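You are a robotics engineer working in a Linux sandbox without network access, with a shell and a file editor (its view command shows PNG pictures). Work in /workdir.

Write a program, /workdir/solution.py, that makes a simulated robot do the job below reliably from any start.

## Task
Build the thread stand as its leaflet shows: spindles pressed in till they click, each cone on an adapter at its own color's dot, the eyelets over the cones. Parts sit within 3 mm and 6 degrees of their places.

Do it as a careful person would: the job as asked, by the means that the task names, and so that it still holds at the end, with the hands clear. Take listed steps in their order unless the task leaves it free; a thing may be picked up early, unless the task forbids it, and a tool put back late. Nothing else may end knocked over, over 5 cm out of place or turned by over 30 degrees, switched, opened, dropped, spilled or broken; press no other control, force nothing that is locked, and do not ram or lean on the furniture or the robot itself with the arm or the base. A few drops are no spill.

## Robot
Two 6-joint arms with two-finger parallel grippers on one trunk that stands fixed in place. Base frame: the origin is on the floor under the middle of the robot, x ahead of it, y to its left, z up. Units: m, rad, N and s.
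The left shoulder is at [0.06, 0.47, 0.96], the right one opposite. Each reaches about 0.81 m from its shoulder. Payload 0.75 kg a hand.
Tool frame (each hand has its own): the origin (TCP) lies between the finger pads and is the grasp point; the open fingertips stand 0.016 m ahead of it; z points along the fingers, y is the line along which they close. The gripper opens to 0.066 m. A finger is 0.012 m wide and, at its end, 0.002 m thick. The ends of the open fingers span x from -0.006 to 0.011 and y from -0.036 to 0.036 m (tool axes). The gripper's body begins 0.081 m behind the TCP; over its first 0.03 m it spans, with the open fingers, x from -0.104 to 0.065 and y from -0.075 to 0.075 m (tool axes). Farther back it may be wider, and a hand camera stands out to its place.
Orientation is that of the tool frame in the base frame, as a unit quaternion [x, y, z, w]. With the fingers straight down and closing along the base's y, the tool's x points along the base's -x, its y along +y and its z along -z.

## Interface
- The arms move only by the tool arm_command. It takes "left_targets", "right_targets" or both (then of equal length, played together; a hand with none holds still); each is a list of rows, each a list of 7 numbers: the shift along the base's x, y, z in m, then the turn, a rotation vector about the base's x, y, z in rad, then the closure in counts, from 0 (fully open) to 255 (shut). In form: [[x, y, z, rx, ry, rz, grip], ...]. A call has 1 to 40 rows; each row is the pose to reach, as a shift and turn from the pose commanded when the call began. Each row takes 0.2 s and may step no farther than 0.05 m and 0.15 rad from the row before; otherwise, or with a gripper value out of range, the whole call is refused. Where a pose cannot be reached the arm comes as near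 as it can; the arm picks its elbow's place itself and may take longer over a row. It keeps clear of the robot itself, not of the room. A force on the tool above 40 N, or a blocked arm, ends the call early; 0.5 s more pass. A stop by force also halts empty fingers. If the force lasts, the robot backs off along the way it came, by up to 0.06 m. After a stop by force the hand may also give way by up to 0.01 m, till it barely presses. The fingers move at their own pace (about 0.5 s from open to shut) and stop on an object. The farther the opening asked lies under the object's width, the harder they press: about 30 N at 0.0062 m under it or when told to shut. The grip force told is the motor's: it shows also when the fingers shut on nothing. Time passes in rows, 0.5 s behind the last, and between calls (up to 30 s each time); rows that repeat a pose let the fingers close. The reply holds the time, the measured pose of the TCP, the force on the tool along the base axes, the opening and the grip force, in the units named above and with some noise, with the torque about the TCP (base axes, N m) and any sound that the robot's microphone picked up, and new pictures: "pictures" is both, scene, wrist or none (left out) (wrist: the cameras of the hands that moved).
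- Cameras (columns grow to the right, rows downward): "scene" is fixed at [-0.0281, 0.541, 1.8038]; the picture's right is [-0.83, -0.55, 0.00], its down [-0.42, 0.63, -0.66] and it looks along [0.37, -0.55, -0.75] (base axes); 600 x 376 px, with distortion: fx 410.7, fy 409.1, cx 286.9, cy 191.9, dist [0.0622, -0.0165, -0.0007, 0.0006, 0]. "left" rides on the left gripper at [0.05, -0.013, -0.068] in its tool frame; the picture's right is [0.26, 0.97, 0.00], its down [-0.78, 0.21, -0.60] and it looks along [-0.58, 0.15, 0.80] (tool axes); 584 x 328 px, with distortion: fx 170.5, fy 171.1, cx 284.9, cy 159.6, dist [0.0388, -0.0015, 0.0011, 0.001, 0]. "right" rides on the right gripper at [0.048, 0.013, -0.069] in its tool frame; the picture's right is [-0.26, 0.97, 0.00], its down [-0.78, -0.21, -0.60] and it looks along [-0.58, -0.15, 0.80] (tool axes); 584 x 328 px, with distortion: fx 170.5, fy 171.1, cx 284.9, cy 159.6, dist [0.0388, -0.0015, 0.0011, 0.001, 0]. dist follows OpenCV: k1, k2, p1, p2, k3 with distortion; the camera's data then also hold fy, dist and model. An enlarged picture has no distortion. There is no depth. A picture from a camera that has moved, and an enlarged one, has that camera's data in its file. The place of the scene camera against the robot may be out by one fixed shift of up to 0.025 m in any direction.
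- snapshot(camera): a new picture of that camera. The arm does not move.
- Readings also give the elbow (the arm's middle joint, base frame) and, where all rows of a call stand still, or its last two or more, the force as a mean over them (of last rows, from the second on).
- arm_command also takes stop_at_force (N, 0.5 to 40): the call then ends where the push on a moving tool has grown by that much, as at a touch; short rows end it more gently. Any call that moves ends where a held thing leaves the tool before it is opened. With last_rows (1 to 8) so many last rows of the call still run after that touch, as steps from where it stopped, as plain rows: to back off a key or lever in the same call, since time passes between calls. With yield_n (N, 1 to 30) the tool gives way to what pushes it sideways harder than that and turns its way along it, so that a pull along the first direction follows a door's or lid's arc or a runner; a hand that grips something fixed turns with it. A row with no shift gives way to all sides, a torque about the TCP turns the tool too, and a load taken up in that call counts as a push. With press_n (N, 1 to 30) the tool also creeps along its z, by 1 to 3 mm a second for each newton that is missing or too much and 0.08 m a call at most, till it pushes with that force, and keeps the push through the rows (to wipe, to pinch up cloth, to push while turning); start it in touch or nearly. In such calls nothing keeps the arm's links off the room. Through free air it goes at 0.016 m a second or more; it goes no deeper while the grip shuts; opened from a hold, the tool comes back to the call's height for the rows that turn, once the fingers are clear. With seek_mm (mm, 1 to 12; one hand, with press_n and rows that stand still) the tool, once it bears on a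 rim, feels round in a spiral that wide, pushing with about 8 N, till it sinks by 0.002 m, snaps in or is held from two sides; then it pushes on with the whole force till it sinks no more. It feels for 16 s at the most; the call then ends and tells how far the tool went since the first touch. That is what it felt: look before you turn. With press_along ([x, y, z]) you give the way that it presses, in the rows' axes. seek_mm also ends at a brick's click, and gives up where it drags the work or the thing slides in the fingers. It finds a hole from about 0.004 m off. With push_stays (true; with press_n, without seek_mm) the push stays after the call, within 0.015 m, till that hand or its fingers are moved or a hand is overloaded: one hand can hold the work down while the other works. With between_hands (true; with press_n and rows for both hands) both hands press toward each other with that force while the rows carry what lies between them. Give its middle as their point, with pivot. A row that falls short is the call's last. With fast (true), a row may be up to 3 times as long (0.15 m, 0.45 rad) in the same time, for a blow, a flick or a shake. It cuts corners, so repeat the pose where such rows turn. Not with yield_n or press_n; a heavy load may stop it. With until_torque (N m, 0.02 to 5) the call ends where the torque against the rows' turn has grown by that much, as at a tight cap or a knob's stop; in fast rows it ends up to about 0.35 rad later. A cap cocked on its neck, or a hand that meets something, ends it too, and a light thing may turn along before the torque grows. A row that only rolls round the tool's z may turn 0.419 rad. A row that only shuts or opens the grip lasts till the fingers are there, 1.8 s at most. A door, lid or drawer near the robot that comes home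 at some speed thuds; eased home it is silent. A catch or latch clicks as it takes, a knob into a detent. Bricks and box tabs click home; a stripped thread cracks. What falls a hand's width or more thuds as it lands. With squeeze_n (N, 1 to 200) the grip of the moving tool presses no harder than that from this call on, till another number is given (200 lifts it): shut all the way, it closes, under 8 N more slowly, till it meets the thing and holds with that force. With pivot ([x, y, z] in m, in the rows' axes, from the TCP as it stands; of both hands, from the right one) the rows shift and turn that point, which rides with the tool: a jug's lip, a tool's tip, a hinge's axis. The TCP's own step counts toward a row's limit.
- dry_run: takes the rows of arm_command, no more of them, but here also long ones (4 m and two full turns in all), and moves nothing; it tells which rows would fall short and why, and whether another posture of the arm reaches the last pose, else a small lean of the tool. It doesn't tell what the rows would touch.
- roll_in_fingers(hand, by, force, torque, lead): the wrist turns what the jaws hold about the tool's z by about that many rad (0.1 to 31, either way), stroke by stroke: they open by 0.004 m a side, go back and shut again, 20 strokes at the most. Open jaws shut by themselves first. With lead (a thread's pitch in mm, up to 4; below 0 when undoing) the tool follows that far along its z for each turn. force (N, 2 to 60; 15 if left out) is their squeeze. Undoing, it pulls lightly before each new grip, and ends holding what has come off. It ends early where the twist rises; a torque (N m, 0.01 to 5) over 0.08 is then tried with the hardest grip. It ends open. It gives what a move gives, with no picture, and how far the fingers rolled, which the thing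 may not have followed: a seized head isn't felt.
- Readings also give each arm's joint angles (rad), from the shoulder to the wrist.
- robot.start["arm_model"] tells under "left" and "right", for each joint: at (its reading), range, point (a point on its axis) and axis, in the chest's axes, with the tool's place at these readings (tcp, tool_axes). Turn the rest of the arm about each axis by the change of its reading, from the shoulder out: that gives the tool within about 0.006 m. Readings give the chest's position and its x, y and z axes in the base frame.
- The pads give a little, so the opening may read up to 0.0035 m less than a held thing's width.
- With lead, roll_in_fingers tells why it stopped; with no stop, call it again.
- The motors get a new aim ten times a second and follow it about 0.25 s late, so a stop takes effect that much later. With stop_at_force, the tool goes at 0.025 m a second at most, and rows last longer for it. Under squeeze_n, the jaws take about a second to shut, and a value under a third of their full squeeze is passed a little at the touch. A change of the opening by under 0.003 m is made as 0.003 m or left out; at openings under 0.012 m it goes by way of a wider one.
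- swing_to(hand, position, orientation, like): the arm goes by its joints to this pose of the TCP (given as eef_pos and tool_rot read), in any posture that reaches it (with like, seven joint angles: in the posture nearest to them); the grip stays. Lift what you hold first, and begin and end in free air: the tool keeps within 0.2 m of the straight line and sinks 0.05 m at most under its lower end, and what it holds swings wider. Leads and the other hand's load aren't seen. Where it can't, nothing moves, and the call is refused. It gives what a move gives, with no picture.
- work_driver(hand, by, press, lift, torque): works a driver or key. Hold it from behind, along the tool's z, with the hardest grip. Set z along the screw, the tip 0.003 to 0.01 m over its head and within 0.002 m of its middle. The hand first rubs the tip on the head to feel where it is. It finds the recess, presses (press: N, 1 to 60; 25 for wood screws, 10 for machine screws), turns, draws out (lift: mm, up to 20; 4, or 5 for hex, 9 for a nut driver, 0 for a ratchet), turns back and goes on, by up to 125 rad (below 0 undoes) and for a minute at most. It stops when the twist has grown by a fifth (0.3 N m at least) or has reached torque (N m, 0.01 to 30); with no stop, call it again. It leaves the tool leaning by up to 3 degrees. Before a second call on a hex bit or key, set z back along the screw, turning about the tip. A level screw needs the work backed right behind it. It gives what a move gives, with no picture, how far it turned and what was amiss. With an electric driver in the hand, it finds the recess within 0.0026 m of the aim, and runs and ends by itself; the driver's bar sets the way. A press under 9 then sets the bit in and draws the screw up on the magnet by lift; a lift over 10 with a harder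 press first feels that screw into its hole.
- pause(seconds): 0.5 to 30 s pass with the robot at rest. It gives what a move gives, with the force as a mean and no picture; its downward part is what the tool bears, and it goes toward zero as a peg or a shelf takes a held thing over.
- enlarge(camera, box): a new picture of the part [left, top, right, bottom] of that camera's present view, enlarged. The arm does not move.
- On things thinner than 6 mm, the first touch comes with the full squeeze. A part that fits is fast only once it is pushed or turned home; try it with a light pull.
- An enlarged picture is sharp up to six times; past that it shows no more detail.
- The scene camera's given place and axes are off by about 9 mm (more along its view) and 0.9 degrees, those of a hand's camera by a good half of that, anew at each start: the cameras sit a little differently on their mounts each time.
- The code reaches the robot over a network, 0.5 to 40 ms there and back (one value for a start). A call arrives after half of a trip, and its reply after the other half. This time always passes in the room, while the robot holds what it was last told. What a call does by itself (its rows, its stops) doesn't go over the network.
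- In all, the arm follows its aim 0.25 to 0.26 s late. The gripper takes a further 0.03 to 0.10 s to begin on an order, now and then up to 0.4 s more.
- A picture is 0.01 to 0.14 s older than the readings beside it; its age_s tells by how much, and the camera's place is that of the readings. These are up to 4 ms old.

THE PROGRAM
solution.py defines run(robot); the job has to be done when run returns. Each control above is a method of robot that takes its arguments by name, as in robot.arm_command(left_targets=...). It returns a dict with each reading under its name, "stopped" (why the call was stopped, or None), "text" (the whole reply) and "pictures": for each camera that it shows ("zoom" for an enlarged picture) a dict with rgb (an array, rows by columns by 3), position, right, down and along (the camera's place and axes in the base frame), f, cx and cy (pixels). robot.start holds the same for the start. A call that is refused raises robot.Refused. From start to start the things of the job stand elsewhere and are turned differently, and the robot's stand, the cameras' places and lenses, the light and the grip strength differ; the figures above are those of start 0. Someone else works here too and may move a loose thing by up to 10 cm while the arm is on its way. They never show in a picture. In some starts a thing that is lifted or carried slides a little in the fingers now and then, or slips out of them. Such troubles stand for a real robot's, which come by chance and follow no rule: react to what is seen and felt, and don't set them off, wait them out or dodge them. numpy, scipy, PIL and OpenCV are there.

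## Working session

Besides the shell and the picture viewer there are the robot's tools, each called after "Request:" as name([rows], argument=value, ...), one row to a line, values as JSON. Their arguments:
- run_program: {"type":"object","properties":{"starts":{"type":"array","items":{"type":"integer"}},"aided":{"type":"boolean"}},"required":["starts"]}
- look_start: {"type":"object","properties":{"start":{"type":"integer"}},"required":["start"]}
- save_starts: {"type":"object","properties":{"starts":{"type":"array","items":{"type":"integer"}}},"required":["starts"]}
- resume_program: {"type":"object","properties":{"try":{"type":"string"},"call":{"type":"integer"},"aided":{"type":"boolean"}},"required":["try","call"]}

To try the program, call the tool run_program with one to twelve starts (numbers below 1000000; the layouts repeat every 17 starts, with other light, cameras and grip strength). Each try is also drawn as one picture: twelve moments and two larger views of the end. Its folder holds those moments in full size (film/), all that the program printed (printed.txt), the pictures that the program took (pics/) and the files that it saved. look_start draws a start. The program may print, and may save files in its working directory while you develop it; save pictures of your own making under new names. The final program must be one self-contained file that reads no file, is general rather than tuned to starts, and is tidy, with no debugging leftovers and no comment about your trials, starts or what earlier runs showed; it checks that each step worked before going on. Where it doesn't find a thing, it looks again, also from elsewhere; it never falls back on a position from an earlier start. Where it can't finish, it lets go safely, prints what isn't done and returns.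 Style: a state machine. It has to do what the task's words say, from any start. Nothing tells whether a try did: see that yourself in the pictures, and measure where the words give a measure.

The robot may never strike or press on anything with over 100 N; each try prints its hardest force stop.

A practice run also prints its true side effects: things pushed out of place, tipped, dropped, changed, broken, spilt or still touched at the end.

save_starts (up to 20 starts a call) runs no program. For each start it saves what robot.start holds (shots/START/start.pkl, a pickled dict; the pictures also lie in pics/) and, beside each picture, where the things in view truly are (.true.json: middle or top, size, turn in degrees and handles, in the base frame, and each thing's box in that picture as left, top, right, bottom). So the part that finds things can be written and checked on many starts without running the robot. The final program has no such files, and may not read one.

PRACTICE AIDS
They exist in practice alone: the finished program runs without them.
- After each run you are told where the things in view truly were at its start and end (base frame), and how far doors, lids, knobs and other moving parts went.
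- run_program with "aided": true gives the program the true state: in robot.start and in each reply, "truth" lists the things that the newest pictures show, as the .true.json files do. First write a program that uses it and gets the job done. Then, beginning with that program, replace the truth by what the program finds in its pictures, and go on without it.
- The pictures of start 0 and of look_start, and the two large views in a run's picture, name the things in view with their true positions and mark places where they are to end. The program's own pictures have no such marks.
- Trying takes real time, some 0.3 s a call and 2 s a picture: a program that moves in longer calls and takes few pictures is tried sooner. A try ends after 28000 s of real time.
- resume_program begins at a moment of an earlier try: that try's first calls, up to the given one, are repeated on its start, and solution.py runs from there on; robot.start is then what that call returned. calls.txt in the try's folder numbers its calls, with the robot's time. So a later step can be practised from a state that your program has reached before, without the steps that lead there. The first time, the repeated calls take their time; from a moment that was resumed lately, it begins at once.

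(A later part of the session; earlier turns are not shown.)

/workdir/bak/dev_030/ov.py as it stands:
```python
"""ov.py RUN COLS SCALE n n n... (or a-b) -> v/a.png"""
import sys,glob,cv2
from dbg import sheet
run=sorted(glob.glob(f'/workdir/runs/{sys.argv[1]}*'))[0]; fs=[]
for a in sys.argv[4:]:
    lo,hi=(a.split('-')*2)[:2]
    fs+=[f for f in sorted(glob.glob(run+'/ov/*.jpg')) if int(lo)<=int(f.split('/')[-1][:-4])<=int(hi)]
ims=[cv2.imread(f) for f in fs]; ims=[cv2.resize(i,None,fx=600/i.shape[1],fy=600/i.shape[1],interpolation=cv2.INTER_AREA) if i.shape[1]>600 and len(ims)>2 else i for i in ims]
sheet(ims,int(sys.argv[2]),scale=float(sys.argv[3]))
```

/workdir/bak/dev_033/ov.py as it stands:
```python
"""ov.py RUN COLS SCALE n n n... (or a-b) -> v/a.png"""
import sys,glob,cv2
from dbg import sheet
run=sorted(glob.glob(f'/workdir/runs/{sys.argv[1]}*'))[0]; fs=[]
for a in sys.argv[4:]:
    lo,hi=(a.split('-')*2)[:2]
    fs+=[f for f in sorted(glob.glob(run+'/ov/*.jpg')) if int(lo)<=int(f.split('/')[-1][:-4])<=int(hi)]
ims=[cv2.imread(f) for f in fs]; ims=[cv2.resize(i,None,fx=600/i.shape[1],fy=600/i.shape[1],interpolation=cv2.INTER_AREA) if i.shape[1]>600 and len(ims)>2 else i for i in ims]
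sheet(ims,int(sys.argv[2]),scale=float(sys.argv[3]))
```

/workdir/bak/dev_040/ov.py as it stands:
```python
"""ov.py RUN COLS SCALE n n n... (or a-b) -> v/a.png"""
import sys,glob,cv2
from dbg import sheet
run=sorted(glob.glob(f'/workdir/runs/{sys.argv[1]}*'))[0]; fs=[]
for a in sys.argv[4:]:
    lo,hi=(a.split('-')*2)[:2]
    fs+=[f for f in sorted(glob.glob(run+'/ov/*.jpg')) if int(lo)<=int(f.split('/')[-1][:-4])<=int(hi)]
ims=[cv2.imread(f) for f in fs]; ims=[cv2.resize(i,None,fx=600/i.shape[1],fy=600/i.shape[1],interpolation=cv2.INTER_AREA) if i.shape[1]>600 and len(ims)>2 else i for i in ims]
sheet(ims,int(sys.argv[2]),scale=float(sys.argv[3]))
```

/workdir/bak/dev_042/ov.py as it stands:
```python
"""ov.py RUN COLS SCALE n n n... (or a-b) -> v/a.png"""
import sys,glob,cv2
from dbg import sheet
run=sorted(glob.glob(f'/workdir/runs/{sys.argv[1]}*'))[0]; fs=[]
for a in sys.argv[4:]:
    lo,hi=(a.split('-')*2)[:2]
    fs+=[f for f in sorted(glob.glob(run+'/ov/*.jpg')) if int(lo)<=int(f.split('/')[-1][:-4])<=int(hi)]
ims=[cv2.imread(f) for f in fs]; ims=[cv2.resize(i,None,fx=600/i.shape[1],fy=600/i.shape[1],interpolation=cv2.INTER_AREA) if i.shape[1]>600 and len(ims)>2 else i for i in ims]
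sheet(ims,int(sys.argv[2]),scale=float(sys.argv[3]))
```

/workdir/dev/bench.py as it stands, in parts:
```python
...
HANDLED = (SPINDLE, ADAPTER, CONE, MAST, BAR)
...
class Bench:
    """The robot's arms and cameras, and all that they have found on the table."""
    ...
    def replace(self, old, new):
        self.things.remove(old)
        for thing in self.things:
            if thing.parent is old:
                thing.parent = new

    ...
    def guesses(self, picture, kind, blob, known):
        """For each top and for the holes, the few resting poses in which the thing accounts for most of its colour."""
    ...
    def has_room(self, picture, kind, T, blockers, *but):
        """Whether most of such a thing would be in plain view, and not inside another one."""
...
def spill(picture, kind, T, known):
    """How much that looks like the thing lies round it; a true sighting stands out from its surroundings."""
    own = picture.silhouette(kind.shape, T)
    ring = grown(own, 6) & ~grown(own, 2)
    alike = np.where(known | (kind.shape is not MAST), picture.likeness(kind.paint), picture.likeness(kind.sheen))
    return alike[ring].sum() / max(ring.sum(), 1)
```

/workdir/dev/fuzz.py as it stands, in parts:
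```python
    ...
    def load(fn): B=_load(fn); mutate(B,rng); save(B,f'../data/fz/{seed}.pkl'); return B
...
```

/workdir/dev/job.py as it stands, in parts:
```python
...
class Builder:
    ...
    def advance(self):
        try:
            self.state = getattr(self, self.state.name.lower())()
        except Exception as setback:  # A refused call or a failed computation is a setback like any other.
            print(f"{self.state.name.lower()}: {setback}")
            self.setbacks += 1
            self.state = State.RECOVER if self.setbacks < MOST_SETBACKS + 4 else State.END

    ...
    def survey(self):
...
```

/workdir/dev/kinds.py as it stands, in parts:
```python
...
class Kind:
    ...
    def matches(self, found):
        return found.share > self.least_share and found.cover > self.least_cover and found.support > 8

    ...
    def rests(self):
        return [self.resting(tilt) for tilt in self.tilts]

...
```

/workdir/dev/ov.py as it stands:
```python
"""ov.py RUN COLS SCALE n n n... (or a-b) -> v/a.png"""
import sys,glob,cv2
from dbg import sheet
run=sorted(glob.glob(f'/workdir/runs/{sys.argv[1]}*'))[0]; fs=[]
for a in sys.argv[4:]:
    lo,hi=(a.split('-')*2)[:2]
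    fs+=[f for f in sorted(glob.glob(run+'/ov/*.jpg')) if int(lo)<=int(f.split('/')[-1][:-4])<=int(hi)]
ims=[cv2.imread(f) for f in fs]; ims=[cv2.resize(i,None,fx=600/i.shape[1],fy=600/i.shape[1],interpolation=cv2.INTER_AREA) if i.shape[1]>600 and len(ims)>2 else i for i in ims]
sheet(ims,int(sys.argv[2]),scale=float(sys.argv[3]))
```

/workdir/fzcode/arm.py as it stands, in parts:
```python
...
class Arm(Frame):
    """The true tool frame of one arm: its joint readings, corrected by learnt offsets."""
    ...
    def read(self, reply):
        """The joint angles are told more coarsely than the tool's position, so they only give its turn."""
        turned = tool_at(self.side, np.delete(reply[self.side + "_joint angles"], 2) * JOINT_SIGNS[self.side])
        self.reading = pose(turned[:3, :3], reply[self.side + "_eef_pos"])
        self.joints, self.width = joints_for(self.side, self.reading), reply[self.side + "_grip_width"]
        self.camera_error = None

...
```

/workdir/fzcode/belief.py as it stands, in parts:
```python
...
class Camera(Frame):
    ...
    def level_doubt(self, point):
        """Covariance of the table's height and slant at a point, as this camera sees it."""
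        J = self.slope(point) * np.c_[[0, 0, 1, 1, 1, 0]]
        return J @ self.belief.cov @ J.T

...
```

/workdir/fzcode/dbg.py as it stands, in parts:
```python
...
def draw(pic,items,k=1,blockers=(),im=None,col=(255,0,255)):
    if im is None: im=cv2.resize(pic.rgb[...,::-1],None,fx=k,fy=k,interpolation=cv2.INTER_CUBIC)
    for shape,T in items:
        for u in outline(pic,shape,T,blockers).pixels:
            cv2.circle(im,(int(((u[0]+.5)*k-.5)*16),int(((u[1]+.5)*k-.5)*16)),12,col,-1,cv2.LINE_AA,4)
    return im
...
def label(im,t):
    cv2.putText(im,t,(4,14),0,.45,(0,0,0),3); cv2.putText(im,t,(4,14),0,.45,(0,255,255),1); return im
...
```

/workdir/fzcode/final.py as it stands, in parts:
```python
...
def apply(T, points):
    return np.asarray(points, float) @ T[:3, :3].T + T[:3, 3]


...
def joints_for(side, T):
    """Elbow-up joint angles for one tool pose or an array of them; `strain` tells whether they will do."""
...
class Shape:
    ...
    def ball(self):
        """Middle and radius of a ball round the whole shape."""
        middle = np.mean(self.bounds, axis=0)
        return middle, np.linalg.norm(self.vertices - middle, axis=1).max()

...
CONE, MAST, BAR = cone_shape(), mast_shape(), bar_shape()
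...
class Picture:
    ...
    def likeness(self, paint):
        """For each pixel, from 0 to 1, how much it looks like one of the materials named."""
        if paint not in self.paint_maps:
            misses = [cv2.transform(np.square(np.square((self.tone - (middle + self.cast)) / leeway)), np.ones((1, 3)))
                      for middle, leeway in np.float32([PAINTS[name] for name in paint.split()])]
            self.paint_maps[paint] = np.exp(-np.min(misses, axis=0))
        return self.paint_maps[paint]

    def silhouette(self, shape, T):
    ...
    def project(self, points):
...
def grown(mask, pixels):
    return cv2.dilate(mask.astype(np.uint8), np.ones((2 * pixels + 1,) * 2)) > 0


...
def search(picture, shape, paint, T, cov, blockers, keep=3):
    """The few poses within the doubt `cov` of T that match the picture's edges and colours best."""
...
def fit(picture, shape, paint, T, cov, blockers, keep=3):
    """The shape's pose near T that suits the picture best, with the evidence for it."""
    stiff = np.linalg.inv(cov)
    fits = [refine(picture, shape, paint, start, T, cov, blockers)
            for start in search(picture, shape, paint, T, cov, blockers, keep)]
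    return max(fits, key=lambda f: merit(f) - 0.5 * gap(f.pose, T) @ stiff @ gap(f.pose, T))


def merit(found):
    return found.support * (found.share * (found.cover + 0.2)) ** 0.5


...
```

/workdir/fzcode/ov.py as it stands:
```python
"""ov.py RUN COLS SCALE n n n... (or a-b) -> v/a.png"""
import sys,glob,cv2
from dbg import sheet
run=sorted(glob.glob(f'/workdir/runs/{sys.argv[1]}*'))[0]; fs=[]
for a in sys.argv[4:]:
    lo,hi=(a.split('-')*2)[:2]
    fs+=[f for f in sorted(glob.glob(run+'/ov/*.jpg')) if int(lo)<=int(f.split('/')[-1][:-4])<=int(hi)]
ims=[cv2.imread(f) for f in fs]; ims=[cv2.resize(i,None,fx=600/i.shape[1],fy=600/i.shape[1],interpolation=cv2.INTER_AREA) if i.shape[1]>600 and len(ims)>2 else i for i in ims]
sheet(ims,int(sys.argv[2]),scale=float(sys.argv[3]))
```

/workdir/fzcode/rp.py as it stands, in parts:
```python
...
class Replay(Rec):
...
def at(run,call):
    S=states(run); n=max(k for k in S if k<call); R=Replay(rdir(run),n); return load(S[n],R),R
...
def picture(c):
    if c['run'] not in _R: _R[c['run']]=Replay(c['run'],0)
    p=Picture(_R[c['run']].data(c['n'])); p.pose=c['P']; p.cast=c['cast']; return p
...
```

```bash
cd /workdir/dev; python lg.py 042_start414 500 574; awk '/== call 585 LINE/,/== call 626/' /workdir/runs/042_start415/log.txt | cut -c1-210 | head -90
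```

```text
/workdir/runs/042_start414 
574 RECOV
== call 585 LINE_UP bar done 13 wall 1846 cpu 296
#586 r 24 rows g255  F[-2.3 -2.5 -2. ] w30.7  
      travel 3 legs miss [-1.9  0.3 -2.6 -0.3  0.2  0.4] q[ 0.61  0.55  0.69 -0.3   1.46  0.55] off[-0.14  0.53 -1.03  0.07  2.42  3.13] st[0.83 1.32 1.01 0.4  0.92 0.59]
   #587 right bar sh0.66 cov0.92 sup192 d[-0.  -3.   3.  -6.1  1.4  1.3]
   #587 right bar sh0.66 cov0.92 sup191 d[ 0.9  3.3  0.1 -6.2  1.4  1.3]
   #587 right bar sh0.61 cov0.92 sup180 d[ 2.4  8.9  0.5 -3.   2.3  1.2]
   #587 right bar sh0.66 cov0.92 sup191 d[ 2.7 15.9 -5.7 -6.1  1.4  1.3]
   #587 right bar sh0.66 cov0.92 sup190 d[ 3.7 23.1 -9.1 -6.1  1.3  1.3]
   #587 right bar sh0.66 cov0.92 sup191 d[-0.  -3.   3.  -6.2  1.4  1.3]
   #587 right bar sh0.66 cov0.92 sup191 d[-0.  -3.   3.  -6.2  1.4  1.3]
   #587 right bar sh0.50 cov0.87 sup148 d[  1.1 -14.1  28.8  32.1  -8.4  -4.8]
   #589 scene mast sh0.92 cov0.85 sup130 d[ 0.3 -0.   0.1 -0.2 -0.3 -0.3]
   #589 scene bar sh0.65 cov0.86 sup163 d[-2.3 -0.2 -2.1  0.1 -0.8  0.3]
   #589 scene bar sh0.65 cov0.85 sup164 d[-2.3 -1.1  2.4  0.4 -0.8  0.6]
      sight scene h28.2 miss[0.08 3.48] tilt[ 0.1 -6.9  0.3] sd0.91
   #590 right base sh0.89 cov0.91 sup24 d[ 1.4 -0.3 -2.2  0.2 -0.   0.1]
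   #590 right mast sh0.83 cov0.95 sup148 d[ 0.   0.1 -0.  -0.1 -0.1 -0.1]
   #590 right bar sh0.66 cov0.92 sup190 d[ 0.  0.  0.  0. -0. -0.]
   #590 right bar sh0.66 cov0.92 sup190 d[ 0.   0.   0.1  0.1 -0.1 -0. ]
      sight right h27.3 miss[1.37 1.89] tilt[ 0.  -7.1  0.2] sd0.32
#591 r 11 rows g255  F[-2.6 -3.2  4.7] w30.8  
      stroke miss [ 0.7 -4.7 -2.1 -0.5 -0.2 -0.2] trim [  4.27  18.   -18.     5.74  18.    -3.41]
   #592 right base sh0.80 cov0.94 sup37 d[ 1.   0.7  0.3 -0.1  0.1  0.1]
   #592 right mast FAILED
   #592 right bar sh0.64 cov0.92 sup188 d[ 0.3  0.4  0.  -0.8  0.6  0.7]
   #592 right bar sh0.64 cov0.92 sup187 d[ 0.3  0.4  0.  -0.8  0.6  0.7]
      sight right h18.6 miss[ 0.84 -5.12] tilt[ 0.1 -0.9 -0.2] sd1.33
   #593 scene mast FAILED
   #593 scene bar sh0.67 cov0.83 sup188 d[ 0.3  0.1  0.1 -0.1 -0.   0.2]
   #593 scene bar sh0.68 cov0.84 sup191 d[ 0.5  0.3 -0.6 -0.1 -0.1  0.2]
      sight scene h18.5 miss[ 0.64 -5.38] tilt[ 0.3 -1.  -0.3] sd0.40
#594 r 11 rows g255  F[-3.1 -2.6  9.2] w31.0  
      stroke miss [-5.5 -4.  -2.9 -0.1 -0.  -0.3] trim [  4.08  14.93 -10.11   7.64  12.65  -4.07]
   #595 right base sh0.74 cov0.95 sup39 d[-0.2  0.   0.1 -0.  -0.1  0. ]
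   #595 right mast FAILED
   #595 right bar sh0.66 cov0.92 sup192 d[ 0.3  0.5  0.5 -1.9  0.4  0.6]
   #595 right bar sh0.66 cov0.92 sup192 d[ 0.3  0.5  0.4 -1.9  0.5  0.7]
      sight right h18.3 miss[-4.73 -4.1 ] tilt[ 0.1 -2.  -0.3] sd0.74
#596 r 11 rows g255  F[-4.6 -2.2 -1.5] w31.0  
      stroke miss [-14.3  -0.4 -23.   -1.2   2.6   0.7] trim [ -0.29  15.66 -18.34   4.37  13.82  -5.05]
   #597 right base sh0.77 cov0.95 sup51 d[ 0.1  0.1 -0.  -0.   0.   0. ]
   #597 right mast sh0.79 cov0.93 sup86 d[ 0.3  0.2 -0.3 -0.   0.  -0. ]
   #597 right bar sh0.66 cov0.92 sup193 d[-0.  -0.  -0.  -0.1  0.   0. ]
   #597 right bar sh0.66 cov0.92 sup193 d[-0.  -0.  -0.  -0.1  0.   0. ]
      sight right h-2.5 miss[-15.62  -2.01] tilt[-1.2  2.6  0.6] sd0.46
#598 r 11 rows g255  F[-3.3 -2.8 -2.2] w31.0  
      stroke miss [-10.8  -5.6 -21.9  -1.    2.2  -0.1] trim [ -0.29   7.98 -11.72   2.75   6.13  -4.76]
   #599 right base sh0.77 cov0.94 sup48 d[-0.  -0.   0.1  0.  -0.   0. ]
   #599 right mast sh0.62 cov0.94 sup60 d[ 0.2 -0.2  0.3 -0.   0.  -0. ]
   #599 right bar sh0.68 cov0.92 sup195 d[ 0.   0.1 -0.  -0.  -0.   0. ]
   #599 right bar sh0.68 cov0.92 sup195 d[ 0.   0.1 -0.  -0.   0.   0. ]
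      sight right h-0.5 miss[-11.77  -6.68] tilt[-0.9  2.2 -0.2] sd0.50
#600 r 11 rows g255  F[ 0.1 -0.6 11.4] w31.0  
      stroke miss [ -7.9 -10.8  -3.4   0.2  -0.7  -0.3] trim [  2.47  15.42 -19.16   3.13  13.57  -6.33]
   #601 right base sh0.79 cov0.94 sup47 d[ 0.   0.   0.1 -0.  -0.   0. ]
   #601 right mast sh0.45 cov0.98 sup31 d[ 1.1 -0.1 -0.3 -0.   0.1  0. ]
   #601 right bar sh0.64 cov0.93 sup190 d[ 0.3  0.6  0.5 -2.7  1.   0.8]
   #601 right bar sh0.64 cov0.93 sup190 d[ 0.3  0.6  0.4 -2.7  1.   0.8]
      sight right h17.7 miss[ -6.48 -11.83] tilt[ 0.5 -3.3 -0.2] sd0.81
#602 r 11 rows g255  F[ 0.3 -0.6  4.4] w31.0  right hand out of reach, approached as far as the arm can: row 1 (row 1: the arm is stretched; short by 0.009 m and 0.0 rad)
      stroke miss [-15.9 -13.6  -3.3   0.1  -1.6  -0.2] trim [  2.6   22.72 -26.46   7.51  20.88  -7.99]
   #603 right base sh0.79 cov0.94 sup49 d[-0.3 -0.1  0.   0.  -0.  -0. ]
   #603 right mast sh0.83 cov0.97 sup42 d[-0.4  0.2 -0.3 -0.  -0.  -0. ]
   #603 right bar sh0.63 cov0.94 sup187 d[ 0.   0.   0.  -0.2  0.1  0.1]
   #603 right bar sh0.63 cov0.94 sup187 d[-0.   0.   0.  -0.2  0.1  0.1]
      sight right h17.4 miss[-14.45 -13.8 ] tilt[ 0.2 -1.6 -0.2] sd0.89
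#604 r 4 rows g255  F[ 6.9  3.  10.3] w31.0  
      sink 5 moved [-1.5 -0.6 -0.5  0.2 -0.5  0.3]
   #605 right base sh0.83 cov0.95 sup55 d[-0.7 -0.6 -0.3  0.1 -0.1 -0.1]
   #605 right mast sh0.91 cov0.97 sup45 d[-0.1  0.2 -0.3 -0.7  0.1  0.1]
   #605 right bar sh0.65 cov0.93 sup191 d[ 0. -0.  0.  0. -0. -0.]
   #605 right bar sh0.64 cov0.93 sup190 d[ 0. -0.  0.  0. -0. -0.]
      sight right h17.1 miss[-13.36 -13.91] tilt[ 0.5 -1.4  0.1] sd1.13
   #606 scene mast sh0.85 cov0.77 sup104 d[-0.5  0.1 -0.1  0.4 -0.6  0.4]
   #606 scene bar sh0.66 cov0.84 sup189 d[ 0.1 -0.2 -0.2  0.2 -0.1  0.2]
   #606 scene bar sh0.66 cov0.84 sup190 d[ 0.1 -0.3  0.   0.3 -0.2  0.3]
      sight scene h18.1 miss[-11.86 -13.81] tilt[ 0.5 -0.9 -0. ] sd0.32
#607 r 11 rows g255  F[-8.6 -5.6 -4.4] w31.0  
      stroke miss [-16.3 -11.6  -5.9   0.    0.    0.5] trim [  3.46  29.95 -33.69   4.58  28.1  -11.61]
   #608 right base sh0.83 cov0.94 sup54 d[-0.2 -0.1 -0.   0.  -0.  -0. ]
   #608 right mast sh0.82 cov0.95 sup35 d[-0.1  0.   0.1  0.   0.   0. ]
   #608 right bar sh0.64 cov0.93 sup188 d[ 0. -0. -0.  0. -0. -0.]
   #608 right bar sh0.64 cov0.93 sup188 d[ 0. -0. -0.  0. -0. -0.]
      sight right h15.6 miss[-16.56 -11.61] tilt[-0.   0.1  0.5] sd0.45
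#609 r 11 rows g255  F[2.3 1.9 1.8] w31.0  
      stroke miss [-16.5  -9.4  -6.2  -0.5  -0.3   0.5] trim [  1.62  37.12 -40.86   6.01  35.28 -15.22]
   #610 right base sh0.80 cov0.94 sup51 d[-0.   0.1 -0.  -0.  -0.   0. ]
   #610 right mast sh0.79 cov0.96 sup34 d[ 0.  -0.   0.1  0.   0.  -0. ]
   #610 right bar sh0.64 cov0.93 sup190 d[ 0.   0.   0.   0.1 -0.   0. ]
   #610 right bar sh0.65 cov0.93 sup191 d[ 0.   0.   0.   0.1 -0.   0. ]
```

```bash
cd /workdir/dev; python ov.py 042_start415 3 1 588 590 591 593 595 596 598 600 603 605
```

```text
(no output)
```

View /workdir/v/a.png

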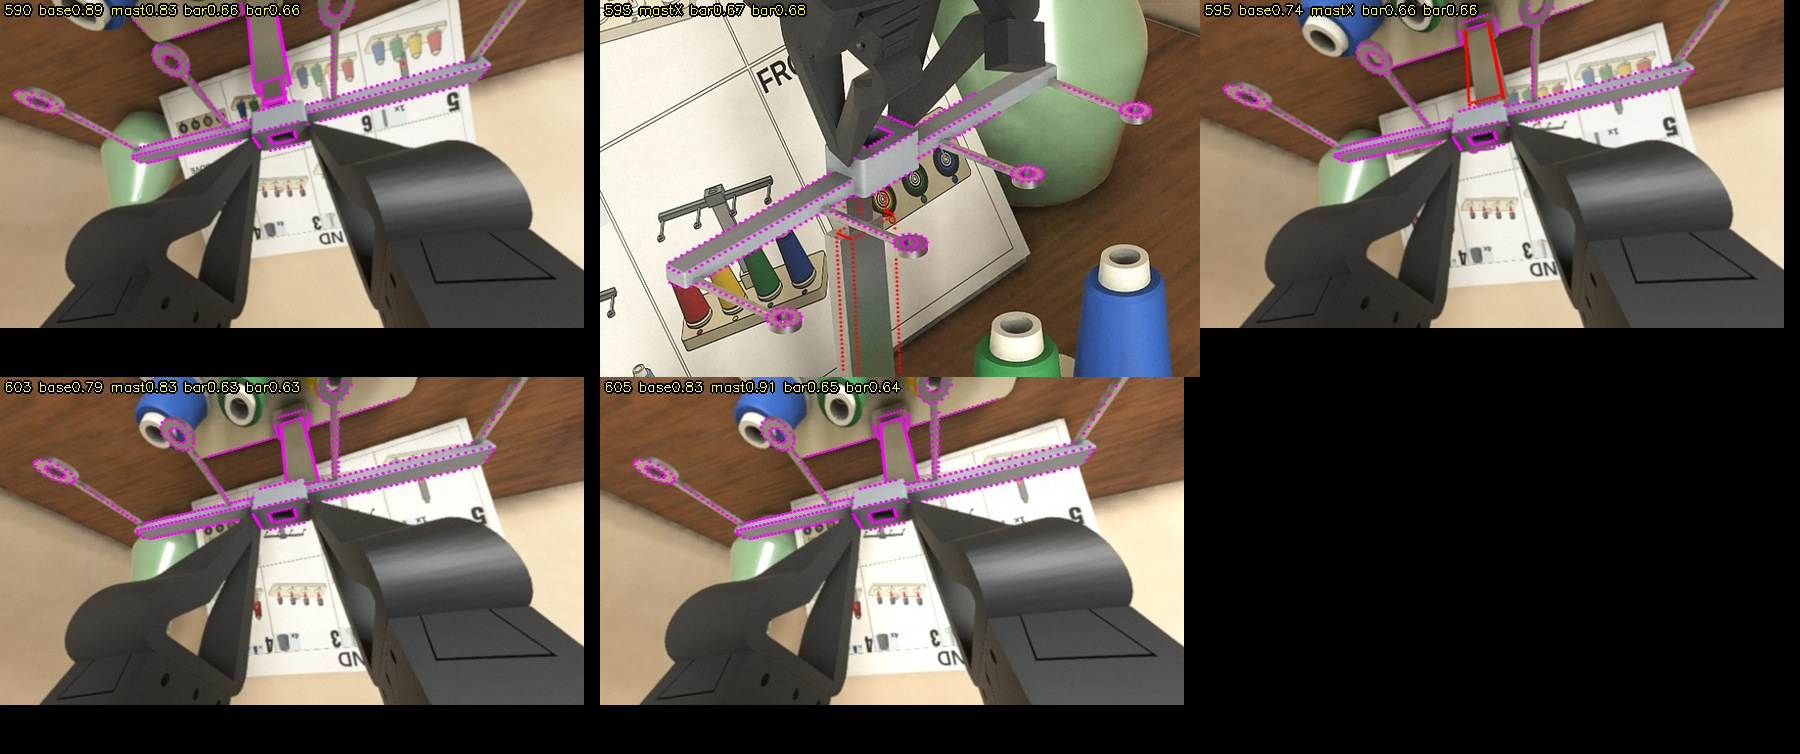

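```bash
cd /workdir/dev; cat kin.py; python - <<'E'
import glob,re,numpy as np,collections
rows=[]
for d in sorted(glob.glob('/workdir/runs/0[34]*')):
    try: L=open(d+'/log.txt').read().split('\n')
    except: continue
    st=None;q=None;k=0
    for l in L:
        if m:=re.match(r'== call (\d+) (\w+) (.*) done',l): st=(m[1],m[2],m[3]);k=0
        if m:=re.search(r'travel.* q\[(.*?)\]',l): q=np.array(m[1].split(),float)
        if m:=re.search(r'stroke miss \[(.*?)\] trim \[(.*?)\]',l):
            k+=1; rows.append((d[14:],st,k,q,np.array(m[1].split(),float),np.array(m[2].split(),float)))
print(len(rows))
first=[r for r in rows if r[2]==1]
sat=[r for r in first if np.abs(r[5]).max()>17.9]
print(len(first),len(sat),collections.Counter(r[1][2] for r in sat))
for r in sat:
    if np.abs(r[5][1:3]).max()>17.9: print(r[0],r[1],r[3],r[4],r[5])
for name in ('spindle','adapter','mast','bar'):
    print(name,np.percentile([r[3][2] for r in first if r[1][2]==name],[0,5,25,50]))
E
grep -c "out of reach" /workdir/runs/04*/log.txt /workdir/runs/03[6-9]*/log.txt 2>/dev/null | grep -v ":0"
```

```text
from geo import *

# ---------------------------------------------------------------- kinematics

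UPPER_ARM = np.array([0.0596, 0.0, 0.3])
FOREARM = 0.3
HAND = 0.1997
SHOULDER = {"left": np.array([0.06, 0.47, 0.96]), "right": np.array([0.06, -0.47, 0.96])}
# The joints' ranges, drawn in to keep off a straight elbow and a straight wrist.
JOINT_LOW = np.array([-1.9, -1.3, 0.55, -2.9, 0.22, -2.9])
JOINT_HIGH = np.array([1.9, 1.12, 2.6, 2.9, 2.12, 2.9])


def turn(i, j, a):
    """Rotations by the angles a that take axis i toward axis j."""
    R = np.tile(np.eye(3), np.shape(a) + (1, 1))
    R[..., i, i] = R[..., j, j] = np.cos(a)
    R[..., j, i], R[..., i, j] = np.sin(a), -np.sin(a)
    return R


def chain(side, q):
    """A point on each joint's axis, the axes and the tool's pose at the joint angles q."""
    shoulder = SHOULDER[side]
    waist = turn(0, 1, q[0])
    upper = waist @ turn(2, 0, q[1])
    fore = upper @ turn(2, 0, q[2])
    fork = fore @ turn(0, 1, q[3])
    tool = fork @ turn(2, 0, q[4]) @ turn(0, 1, q[5])
    elbow = shoulder + upper @ UPPER_ARM
    wrist = elbow + fore[:, 2] * FOREARM
    return (np.array([shoulder, shoulder, elbow, wrist, wrist, wrist]),
            np.array([EZ, waist[:, 1], waist[:, 1], fore[:, 2], fork[:, 1], tool[:, 2]]),
            pose(tool, wrist + tool[:, 2] * HAND))


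def tool_at(side, q):
    return chain(side, q)[2]


def jacobian(side, q, point):
    points, axes, _ = chain(side, q)
    return np.c_[np.cross(axes, point - points), axes].T


def joints_for(side, T):
    """Elbow-up joint angles for one tool pose or an array of them; `strain` tells whether they will do."""
    x, y, z = np.moveaxis(T[..., :3, 3] - T[..., :3, 2] * HAND - SHOULDER[side], -1, 0)
    out, upper = np.hypot(x, y), np.linalg.norm(UPPER_ARM)
    crook = np.arctan2(UPPER_ARM[0], UPPER_ARM[2])
    bend = np.arccos(np.clip((out ** 2 + z ** 2 - upper ** 2 - FOREARM ** 2) / (2 * upper * FOREARM), -1, 1))
    lift = np.arctan2(out, z) - np.arctan2(FOREARM * np.sin(bend), upper + FOREARM * np.cos(bend))
    waist = np.arctan2(y, x)
    W = turn(2, 0, -lift - bend) @ turn(0, 1, -waist) @ T[..., :3, :3]
    return np.stack([waist, lift - crook, bend + crook, np.arctan2(W[..., 1, 2], W[..., 0, 2]),
                     np.arccos(np.clip(W[..., 2, 2], -1, 1)), np.arctan2(W[..., 2, 1], -W[..., 2, 0])], -1)


def strain(q):
    """How awkward a posture is: near zero when easy, above one near a limit, infinite beyond it."""
    room = np.minimum(q - JOINT_LOW, JOINT_HIGH - q)
    cramp = 1.5 * np.maximum(1 - room / 0.35, 0) ** 2 + 12 * np.maximum(1 - room / 0.05, 0) ** 2
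    cost = cramp.sum(-1) + 0.1 * q[..., 3] ** 2 + 0.05 * q[..., 5] ** 2
    return np.where((room > 0).all(-1), cost, np.inf)
3155
894 10 Counter({'adapter': 4, 'bar': 3, 'spindle': 2, 'red cone': 1})
033_start208 ('391', 'LINE_UP', 'red cone') [ 0.75  0.57  0.8  -0.09  1.23  0.03] [ 1.3 -1.7  2.4 -0.4  0.   0. ] [  2.08  -6.13  18.     3.5  -17.93   3.5 ]
034_start222 ('244', 'LINE_UP', 'adapter') [ 0.77  0.73  0.62 -0.27  1.33  0.57] [ 1.6  1.3  1.   0.2 -0.1  0. ] [ 0.58 -9.41 18.   -1.66 -6.16  2.17]
034_start222 ('311', 'LINE_UP', 'adapter') [ 0.52  0.48  1.01  0.04  1.43 -0.22] [ 1.6  1.2  2.6  0.2  0.  -0.1] [  0.64  -7.09  18.    -3.11 -10.63  -2.24]
038_start341 ('50', 'LINE_UP', 'spindle') [ 0.72  0.72  0.74 -0.12  1.21  0.26] [ 0.1 -2.7  9.1  0.5 -0.8  0.1] [  3.11  18.   -13.79  -0.29   8.61   4.07]
038_start344 ('261', 'LINE_UP', 'adapter') [ 0.65  0.56  0.86 -0.06  1.44 -0.07] [ 2.8  0.9  1.9  0.2 -0.3 -0.2] [ 1.25 -8.66 18.    0.48 -5.81 -2.29]
038_start344 ('609', 'LINE_UP', 'bar') [ 0.67  0.57  0.67 -0.41  1.47 -2.45] [-0.5  4.6  3.6  0.5 -0.6  0.1] [-6.78 -5.73 18.    1.72 -2.08 -4.93]
039_start341 ('180', 'LINE_UP', 'spindle') [ 0.72  0.73  0.78 -0.12  1.17  0.25] [ 0.2  1.6  2.6  0.  -0.1  0. ] [ -1.77  -5.77  17.95   0.53 -11.41  -0.23]
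041_start409 ('237', 'LINE_UP', 'adapter') [ 0.76  0.75  0.6  -0.27  1.35  0.54] [ 1.2  0.9 -1.8  0.1  0.3 -0.1] [  1.24 -12.84  18.    -4.46 -10.13   0.68]
042_start415 ('585', 'LINE_UP', 'bar') [ 0.61  0.55  0.69 -0.3   1.46  0.55] [ 0.7 -4.7 -2.1 -0.5 -0.2 -0.2] [  4.27  18.   -18.     5.74  18.    -3.41]
042_start443 ('556', 'LINE_UP', 'bar') [ 0.73  0.53  0.83 -0.65  1.3   1.04] [ 1.1  1.1  0.9 -0.1  0.1  0. ] [ -0.17  -9.76  18.    -2.28 -10.02   8.06]
spindle [0.72   0.8    1.0675 1.3   ]
adapter [0.53   0.7335 0.87   1.    ]
mast [0.88  0.903 1.14  1.35 ]
bar [0.56  0.609 0.79  0.91 ]
/workdir/runs/042_start415/log.txt:1
```

```bash
cd /workdir/dev; python lg.py 042_start414 440 574; cat > y3.py <<'E'
from rp import *
B,R=at('042_start415',590)
C0=Arm.come_down
def cd(s,T):
    print(R.n,'goal q',joints_for(s.side,T),end=' '); r=C0(s,T); print('got',s.posture,'aim',s.aim); return r
Arm.come_down=cd
try: B.advance()
except Diverged as e: print(e)
E
python y3.py | head; python ov.py 042_start414 4 0.75 496-530
```

```text
/workdir/runs/042_start414  | 441 LINE_ xrblue xrblue xrblue s72.5/1.8 72.6/1.7 30.2/1.7 s30.0/1.6 28.7/1.1 24.3/0.8 s24.3/0.7 17.9/0.3 | 458 PRESS P4:0.1 0.2/1.0 s0.2/1.0 | 466 CHECK 0.5/0.1 s0.5/0.3
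468 PICK mast R:h98 w24/38 l15 c1.4 t0 xrmast | 477 LINE_ xrmast s45.9/0.8 46.0/0.8 34.6/1.5 35.8/0.5 31.0/0.6 30.2/0.6 30.2/0.8 28.9/1.3 36.6/3.2 34.8/1.1 30.9/0.8 30.5/0.8 30.4/0.9 30.3/1.2 35.8/1.1 33.5/1.7 34.1/0.5 33.9/0.8 30.5/0.7 30.4/0.8 30.6/0.8 30.5/1.2 35.4/1.7 31.0/1.8 30.9/1.7 30.5/1.3 30.4/0.9 35.1/0.9 35.4/2.0 32.1/0.7 32.1/0.7 32.2/0.9 32.1/0.5 34.9/2.2 30.7/1.7 30.4/1.4 30.4/1.3 30.2/1.5 35.3/2.8 31.9/3.3 32.0/3.5 31.8/3.6 31.5/3.6 34.6/1.9 31.6/1.4 31.5/0.7 30.2/1.2 29.9/1.4 !! line_up: the mast does not go on
574 RECOV
590 goal q [ 0.58  0.8   0.2  -0.24  1.81  0.53] got [ 0.58  0.76  0.27 -0.24  1.77  0.53] aim [ 0.59  0.79  0.21 -0.24  1.78  0.48]
593 goal q [ 0.58  0.8   0.2  -0.24  1.83  0.52] got [ 0.58  0.81  0.18 -0.24  1.84  0.52] aim [ 0.59  0.81  0.19 -0.23  1.82  0.47]
595 goal q [ 0.57  0.81  0.2  -0.22  1.86  0.52] got [ 0.59  0.8   0.25 -0.21  1.86  0.52] aim [ 0.59  0.81  0.2  -0.22  1.84  0.46]
597 goal q [ 0.57  0.81  0.2  -0.22  1.86  0.52] got [ 0.57  0.84  0.18 -0.22  1.89  0.52] aim [ 0.58  0.81  0.19 -0.22  1.84  0.46]
599 goal q [ 0.57  0.81  0.2  -0.22  1.86  0.52] got [ 0.57  0.77  0.26 -0.22  1.83  0.52] aim [ 0.58  0.8   0.2  -0.22  1.83  0.46]
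601 goal q [ 0.57  0.81  0.2  -0.2   1.9   0.52] got [ 0.57  0.76  0.26 -0.21  1.86  0.52] aim [ 0.58  0.81  0.19 -0.2   1.88  0.46]
606 goal q [ 0.58  0.81  0.2  -0.21  1.89  0.52] got [ 0.57  0.7   0.39 -0.2   1.8   0.53] aim [ 0.59  0.81  0.19 -0.21  1.88  0.46]
608 goal q [ 0.58  0.81  0.2  -0.21  1.89  0.52] got [ 0.58  0.71  0.38 -0.22  1.8   0.53] aim [ 0.59  0.82  0.18 -0.21  1.89  0.46]
610 goal q [ 0.58  0.81  0.2  -0.21  1.89  0.52] got [ 0.58  0.7   0.41 -0.21  1.8   0.53] aim [ 0.59  0.83  0.17 -0.21  1.89  0.45]
612 goal q [ 0.58  0.81  0.2  -0.21  1.89  0.52] got [ 0.58  0.72  0.39 -0.21  1.81  0.52] aim [ 0.59  0.84  0.17 -0.21  1.9   0.45]
```

```bash
cd /workdir/runs; for d in 03[3-9]* 04*; do if [ -f $d/printed.txt ]; then n=$(grep -c "held thing left" $d/log.txt 2>/dev/null); echo "$d left=$n drop=$(grep -c DROP $d/printed.txt) $(tail -1 $d/printed.txt | cut -c1-24) | $(grep -v '^done\|built' $d/printed.txt | head -2 | cut -c1-60 | tr '\n' ';')"; fi; done | cut -c1-190
```

```text
033_start175 left=0 drop=0 done 14 calls 572 wall 1 | 
033_start182 left=0 drop=0 done 14 calls 559 wall 1 | 
033_start185 left=0 drop=0 done 14 calls 661 wall 1 | #184 check_seat: the spindle is not home;#426 pick: the red cone is not where it was;
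033_start189 left=1 drop=0 done 14 calls 598 wall 1 | #329 line_up: the right hand was stopped on its way;
033_start195 left=0 drop=0 done 14 calls 564 wall 1 | #403 pick: the yellow cone is not where it was;
033_start200 left=0 drop=0 done 14 calls 722 wall 1 | #220 check_seat: the spindle is not home;#604 line_up: the mast does not go on;
033_start205 left=0 drop=0 done 14 calls 639 wall 1 | #403 press_home: the red cone does not go on;#468 press_home: the yellow cone does not go on;
033_start208 left=0 drop=0 done 14 calls 621 wall 1 | #94 line_up: the spindle cannot be brought over its seat;
033_start213 left=0 drop=0 done 14 calls 644 wall 1 | #65 line_up: there is no free way for the right hand;#74 line_up: there is no free way for the right hand;
034_start222 left=0 drop=0 done 14 calls 609 wall 1 | #339 pick: the adapter is not where it was;
034_start225 left=1 drop=0 done 14 calls 638 wall 1 | #403 line_up: the right hand was stopped on its way;
034_start227 left=0 drop=0 done 14 calls 605 wall 1 | #125 check_seat: the spindle is not home;#156 check_seat: the spindle is not home;
034_start228 left=0 drop=0 done 14 calls 593 wall 1 | #437 make_room: no green cone is within sight and reach;
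034_start229 left=0 drop=0 done 14 calls 578 wall 1 | 
034_start230 left=0 drop=0 done 14 calls 552 wall 1 | 
034_start234 left=0 drop=0 done 14 calls 553 wall 1 | 
034_start235 left=0 drop=0 done 14 calls 529 wall 1 | 
034_start236 left=1 drop=0 done 14 calls 632 wall 1 | #352 pick: the adapter is not where it was;#426 pick: the right hand was stopped;
035_start227 left= drop=0 150 276.9 [] [0.5145, -0 | 139 267.3 [] [0.5009, -0.2507, 0.9538];140 None ['2.37 times; it has an f, cx and cy of its own'] N;
036_start306 left= drop=0 not fitted: spindle, ada | line_up: the right hand was stopped on its way;check_seat: the spindle is not to be seen on its seat;
036_start308 left= drop=0 the thread stand is buil | pick: the adapter is not where it was;
036_start309 left= drop=0 the thread stand is buil | pick: the right hand was stopped;set_down: the green cone has slipped out of the hand;
036_start310 left= drop=0 the thread stand is buil | 
036_start311 left= drop=0 the thread stand is buil | pick: the adapter is not where it was;
036_start316 left= drop=0 the thread stand is buil | check_seat: the mast is not home;
036_start317 left= drop=0 the thread stand is buil | check_seat: the spindle is not home;
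036_start318 left= drop=0 the thread stand is buil | 
036_start321 left= drop=0 the thread stand is buil | 
036_start322 left= drop=0 the thread stand is buil | 
037_start306 left=0 drop=0 done 14 calls 536 wall 1 | 
037_start309 left=1 drop=0 done 14 calls 585 wall 1 | #398 pick: the right hand was stopped;
038_start340 left=0 drop=6 done 14 calls 857 wall 2 | #36 DROP spindle right at [0.43 0.04 1.01] row 5/7;#38 pick: the right hand was stopped;
038_start341 left=0 drop=0 done 7 calls 478 wall 15 | #332 pick: the adapter is not where it was;
038_start342 left=0 drop=3 done 14 calls 783 wall 2 | #148 DROP spindle right at [ 0.51 -0.1   1.09] row 14/25;#150 line_up: the right hand was stopped on its way;
038_start343 left=0 drop=0 done 14 calls 560 wall 1 | #316 pick: the adapter is not where it was;
038_start344 left=0 drop=2 done 14 calls 647 wall 1 | #528 DROP bar right at [ 0.51 -0.47  0.96] row 15/29;#530 set_down: the right hand was stopped on its way;
038_start345 left=0 drop=3 done 14 calls 578 wall 1 | #293 DROP adapter right at [ 0.54 -0.24  1.07] row 6/11;#295 line_up: the right hand was stopped on its way;
038_start346 left=0 drop=2 done 3 calls 473 wall 14 | #88 check_seat: the spindle is not home;#115 DROP spindle left at [0.42 0.18 1.01] row 6/22;
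038_start347 left=0 drop=4 done 8 calls 728 wall 19 | #363 DROP adapter right at [ 0.44 -0.29  0.96] row 5/7;#365 pick: the right hand was stopped;
038_start348 left=0 drop=9 done 12 calls 955 wall 2 | #89 DROP spindle left at [0.42 0.06 1.02] row 4/15;#91 hand_over: the left hand was stopped on its way;
039_start341 left=1 drop=3 done 3 calls 618 wall 19 | #75 press_home: the spindle does not go on;#113 DROP spindle left at [0.43 0.12 1.05] row 21/23;
039_start349 left=0 drop=4 done 7 calls 622 wall 17 | #70 DROP spindle right at [ 0.42 -0.03  1.12] row 7/23;#72 line_up: the right hand was stopped on its way;
039_start350 left=0 drop=2 done 14 calls 669 wall 1 | #238 pick: the adapter is not where it was;#242 pick: the adapter is not where it was;
039_start351 left=0 drop=1 done 3 calls 400 wall 15 | #187 DROP spindle left at [0.44 0.26 1.09] row 16/34;#189 hand_over: the left hand was stopped on its way;
039_start352 left=0 drop=2 done 14 calls 730 wall 2 | #83 DROP spindle left at [0.5  0.11 1.04] row 12/15;#85 hand_over: the left hand was stopped on its way;
039_start353 left=0 drop=4 done 10 calls 750 wall 1 | #155 make_room: no spindle is within sight and reach;#155 make_room: no spindle is within sight and reach;
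039_start354 left=0 drop=5 done 14 calls 648 wall 1 | #173 DROP spindle right at [ 0.46 -0.26  1.11] row 17/36;#175 line_up: the right hand was stopped on its way;
039_start355 left=1 drop=2 done 2 calls 395 wall 12 | #154 DROP spindle right at [ 0.49 -0.18  1.03] row 20/26;#156 line_up: the right hand was stopped on its way;
039_start356 left=0 drop=3 done 14 calls 646 wall 1 | #111 DROP spindle left at [ 0.34 -0.01  0.95] row 3/7;#113 pick: the left hand was stopped;
040_start400 left= drop=0 the thread stand is buil | 
040_start401 left= drop=0 the thread stand is buil | line_up: the right hand was stopped on its way;pick: the red cone is not where it was;
040_start402 left= drop=0 the thread stand is buil | pick: the adapter is not where it was;
040_start403 left= drop=0 the thread stand is buil | press_home: the red cone does not go on;
040_start404 left= drop=0 the thread stand is buil | make_room: no red cone is within sight and reach;make_room: no red cone is within sight and reach;
040_start405 left= drop=0 the thread stand is buil | 
040_start406 left= drop=0 the thread stand is buil | pick: the red cone is not where it was;
040_start407 left= drop=0 the thread stand is buil | pick: the right hand was stopped;
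040_start408 left= drop=0 the thread stand is buil | make_room: no bar is within sight and reach;make_room: no bar is within sight and reach;
040_start409 left= drop=0 not fitted: adapter, red | make_room: no spindle is within sight and reach;pick: the adapter is not where it was;
041_start403 left=0 drop=0 done 14 calls 656 wall 1 | #552 pick: the bar is not where it was;
041_start404 left=0 drop=0 done 14 calls 649 wall 1 | #240 pick: the adapter is not where it was;#244 pick: the adapter is not where it was;
041_start407 left=0 drop=0 done 14 calls 547 wall 1 | 
041_start408 left=0 drop=0 done 14 calls 612 wall 1 | #498 pick: the bar is not where it was;#502 pick: the bar is not where it was;
041_start409 left=0 drop=0 done 7 calls 478 wall 12 | #331 pick: the adapter is not where it was;
042_start409 left=0 drop=0 done 14 calls 618 wall 1 | #327 pick: the adapter is not where it was;
042_start410 left=0 drop=0 done 14 calls 545 wall 1 | 
042_start411 left=0 drop=0 done 14 calls 538 wall 1 | 
042_start412 left=0 drop=0 done 14 calls 596 wall 1 | #547 press_home: the bar does not go on;
042_start413 left=0 drop=0 done 14 calls 547 wall 1 | 
042_start414 left=0 drop=0 done 14 calls 643 wall 1 | #574 line_up: the mast does not go on;
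042_start415 left=0 drop=0 done 14 calls 678 wall 2 | #38 pick: the spindle is not where it was;#626 line_up: the bar cannot be brought over its seat;
042_start416 left=0 drop=0 done 14 calls 598 wall 1 | #142 pick: the spindle is not where it was;
042_start426 left=1 drop=0 done 3 calls 446 wall 14 | #100 line_up: the right hand was stopped on its way;#108 check_seat: the spindle is not to be seen on its seat;
042_start443 left=0 drop=0 done 14 calls 582 wall 1 | 
```

```bash
cd /workdir/dev; cat ed.py; cat > y4.py <<'E'
"""replay recorded surveys; show the sightings that only the looser spill rule admits"""
from rp import *
def spill2(picture, kind, T, known, excuse):
    own = picture.silhouette(kind.shape, T)
    ring = grown(own, 6) & ~grown(own, 2)
    alike = np.where(known | (kind.shape is not MAST), picture.likeness(kind.paint), picture.likeness(kind.sheen))
    return (alike*(1-excuse*known))[ring].sum() / max(ring.sum(), 1), 1-known[own].mean()
E0=Bench.explain
def explain(s,camera,picture,kind,blob,known):
    blockers, fits, new = s.blockers(camera), [(0, 0, None, None)], []
    for T in s.guesses(picture, kind, blob, known):
        old=spill(picture, kind, T, known) < kind.most_spill + 0.25
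        if s.has_room(picture, kind, T, blockers) and (old or kind.shape in HANDLED and spill2(picture,kind,T,known,.5)[0]<kind.most_spill+.25):
            sideways = 0.002 + 0.06 * kind.shape.ball[1] + 2 * kind.roughness
            doubt = kind.doubt(T, sideways) + camera.level_doubt(T[:3, 3])
            found = fit(picture, kind.shape, kind.paint, T, doubt, blockers, 2)
            beside = spill(picture, kind, found.pose, known) / kind.most_spill
            if kind.matches(found) and s.has_room(picture, kind, found.pose, blockers):
                usual = np.allclose(T[2], kind.rests[0][2])
                if beside<1 and old: fits.append((merit(found) * (1 - 0.4 * beside) * (4 + usual), len(fits), found, T))
                elif kind.shape in HANDLED:
                    sp,un=spill2(picture,kind,found.pose,known,.8)
                    if sp<kind.most_spill and found.share>.55: new.append((found.share,len(new),found,sp,un))
    r=max(fits)[2:]
    if new and not r[0]:
        _,_,f,sp,un=max(new); m=apply(f.pose,kind.shape.ball[0]); px=picture.project(m[None])[0].astype(int); h=int(1.6*kind.shape.ball[1]*picture.f[0]/np.linalg.norm(m-picture.eye))+8
        t=f'{R.d[14:]}#{R.n} {kind.name[:6]} sh{f.share:.2f} c{f.cover:.2f} sp{sp:.2f} un{un:.2f}'; print(t,camera.name,m*1e3,flush=True)
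        im=np.pad(draw(picture,[(kind.shape,f.pose)],blockers=blockers),((h,h),(h,h),(0,0)))[px[1]:px[1]+2*h,px[0]:px[0]+2*h]
        if im.size: cv2.imwrite(f'/workdir/v/sp/{R.d[14:]}_{R.n}_{kind.name[:3]}{px[0]}.png',label(cv2.resize(im,(300,300)),t.replace('_start','_')[:60]))
    return r
Bench.explain=explain
os.makedirs('/workdir/v/sp',exist_ok=True)
fs=[f for p in sys.argv[2:] for f in sorted(glob.glob(f'/workdir/runs/{p}*/st/*_SURVEY.pkl'))]
seen=collections=None; per={}
fs=[f for f in fs if per.setdefault(f.split('/')[3],[]).append(f) or len(per[f.split('/')[3]])<=4]
for f in fs[int(sys.argv[1])::2]:
    d=f.split('/st/')[0]; R=Replay(d,int(f.split('/')[-1][:4]))
    try: B=load(f,R); B.survey()
    except Diverged: pass
    except Exception as e: print(f,repr(e))
print('end',len(fs))
E
rm -rf /workdir/v/sp; (python y4.py 0 042 038 039 > /tmp/y4a.txt 2>&1 &  python y4.py 1 042 038 039 > /tmp/y4b.txt 2>&1; wait); cat /tmp/y4a.txt /tmp/y4b.txt
```

```text
def sub(fn,a,b):
    s=open(fn).read(); assert s.count(a)==1,(fn,a[:60],s.count(a)); open(fn,'w').write(s.replace(a,b))
def between(fn,a,b,new):
    s=open(fn).read(); assert s.count(a)==1,(fn,a,s.count(a)); i=s.index(a); j=s.index(b,i+1) if b else len(s); open(fn,'w').write(s[:i]+new+s[j:])
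Still running in the background as job /tmp/bash_jobs.1000/6689b0f52620 (pid 16336).
```

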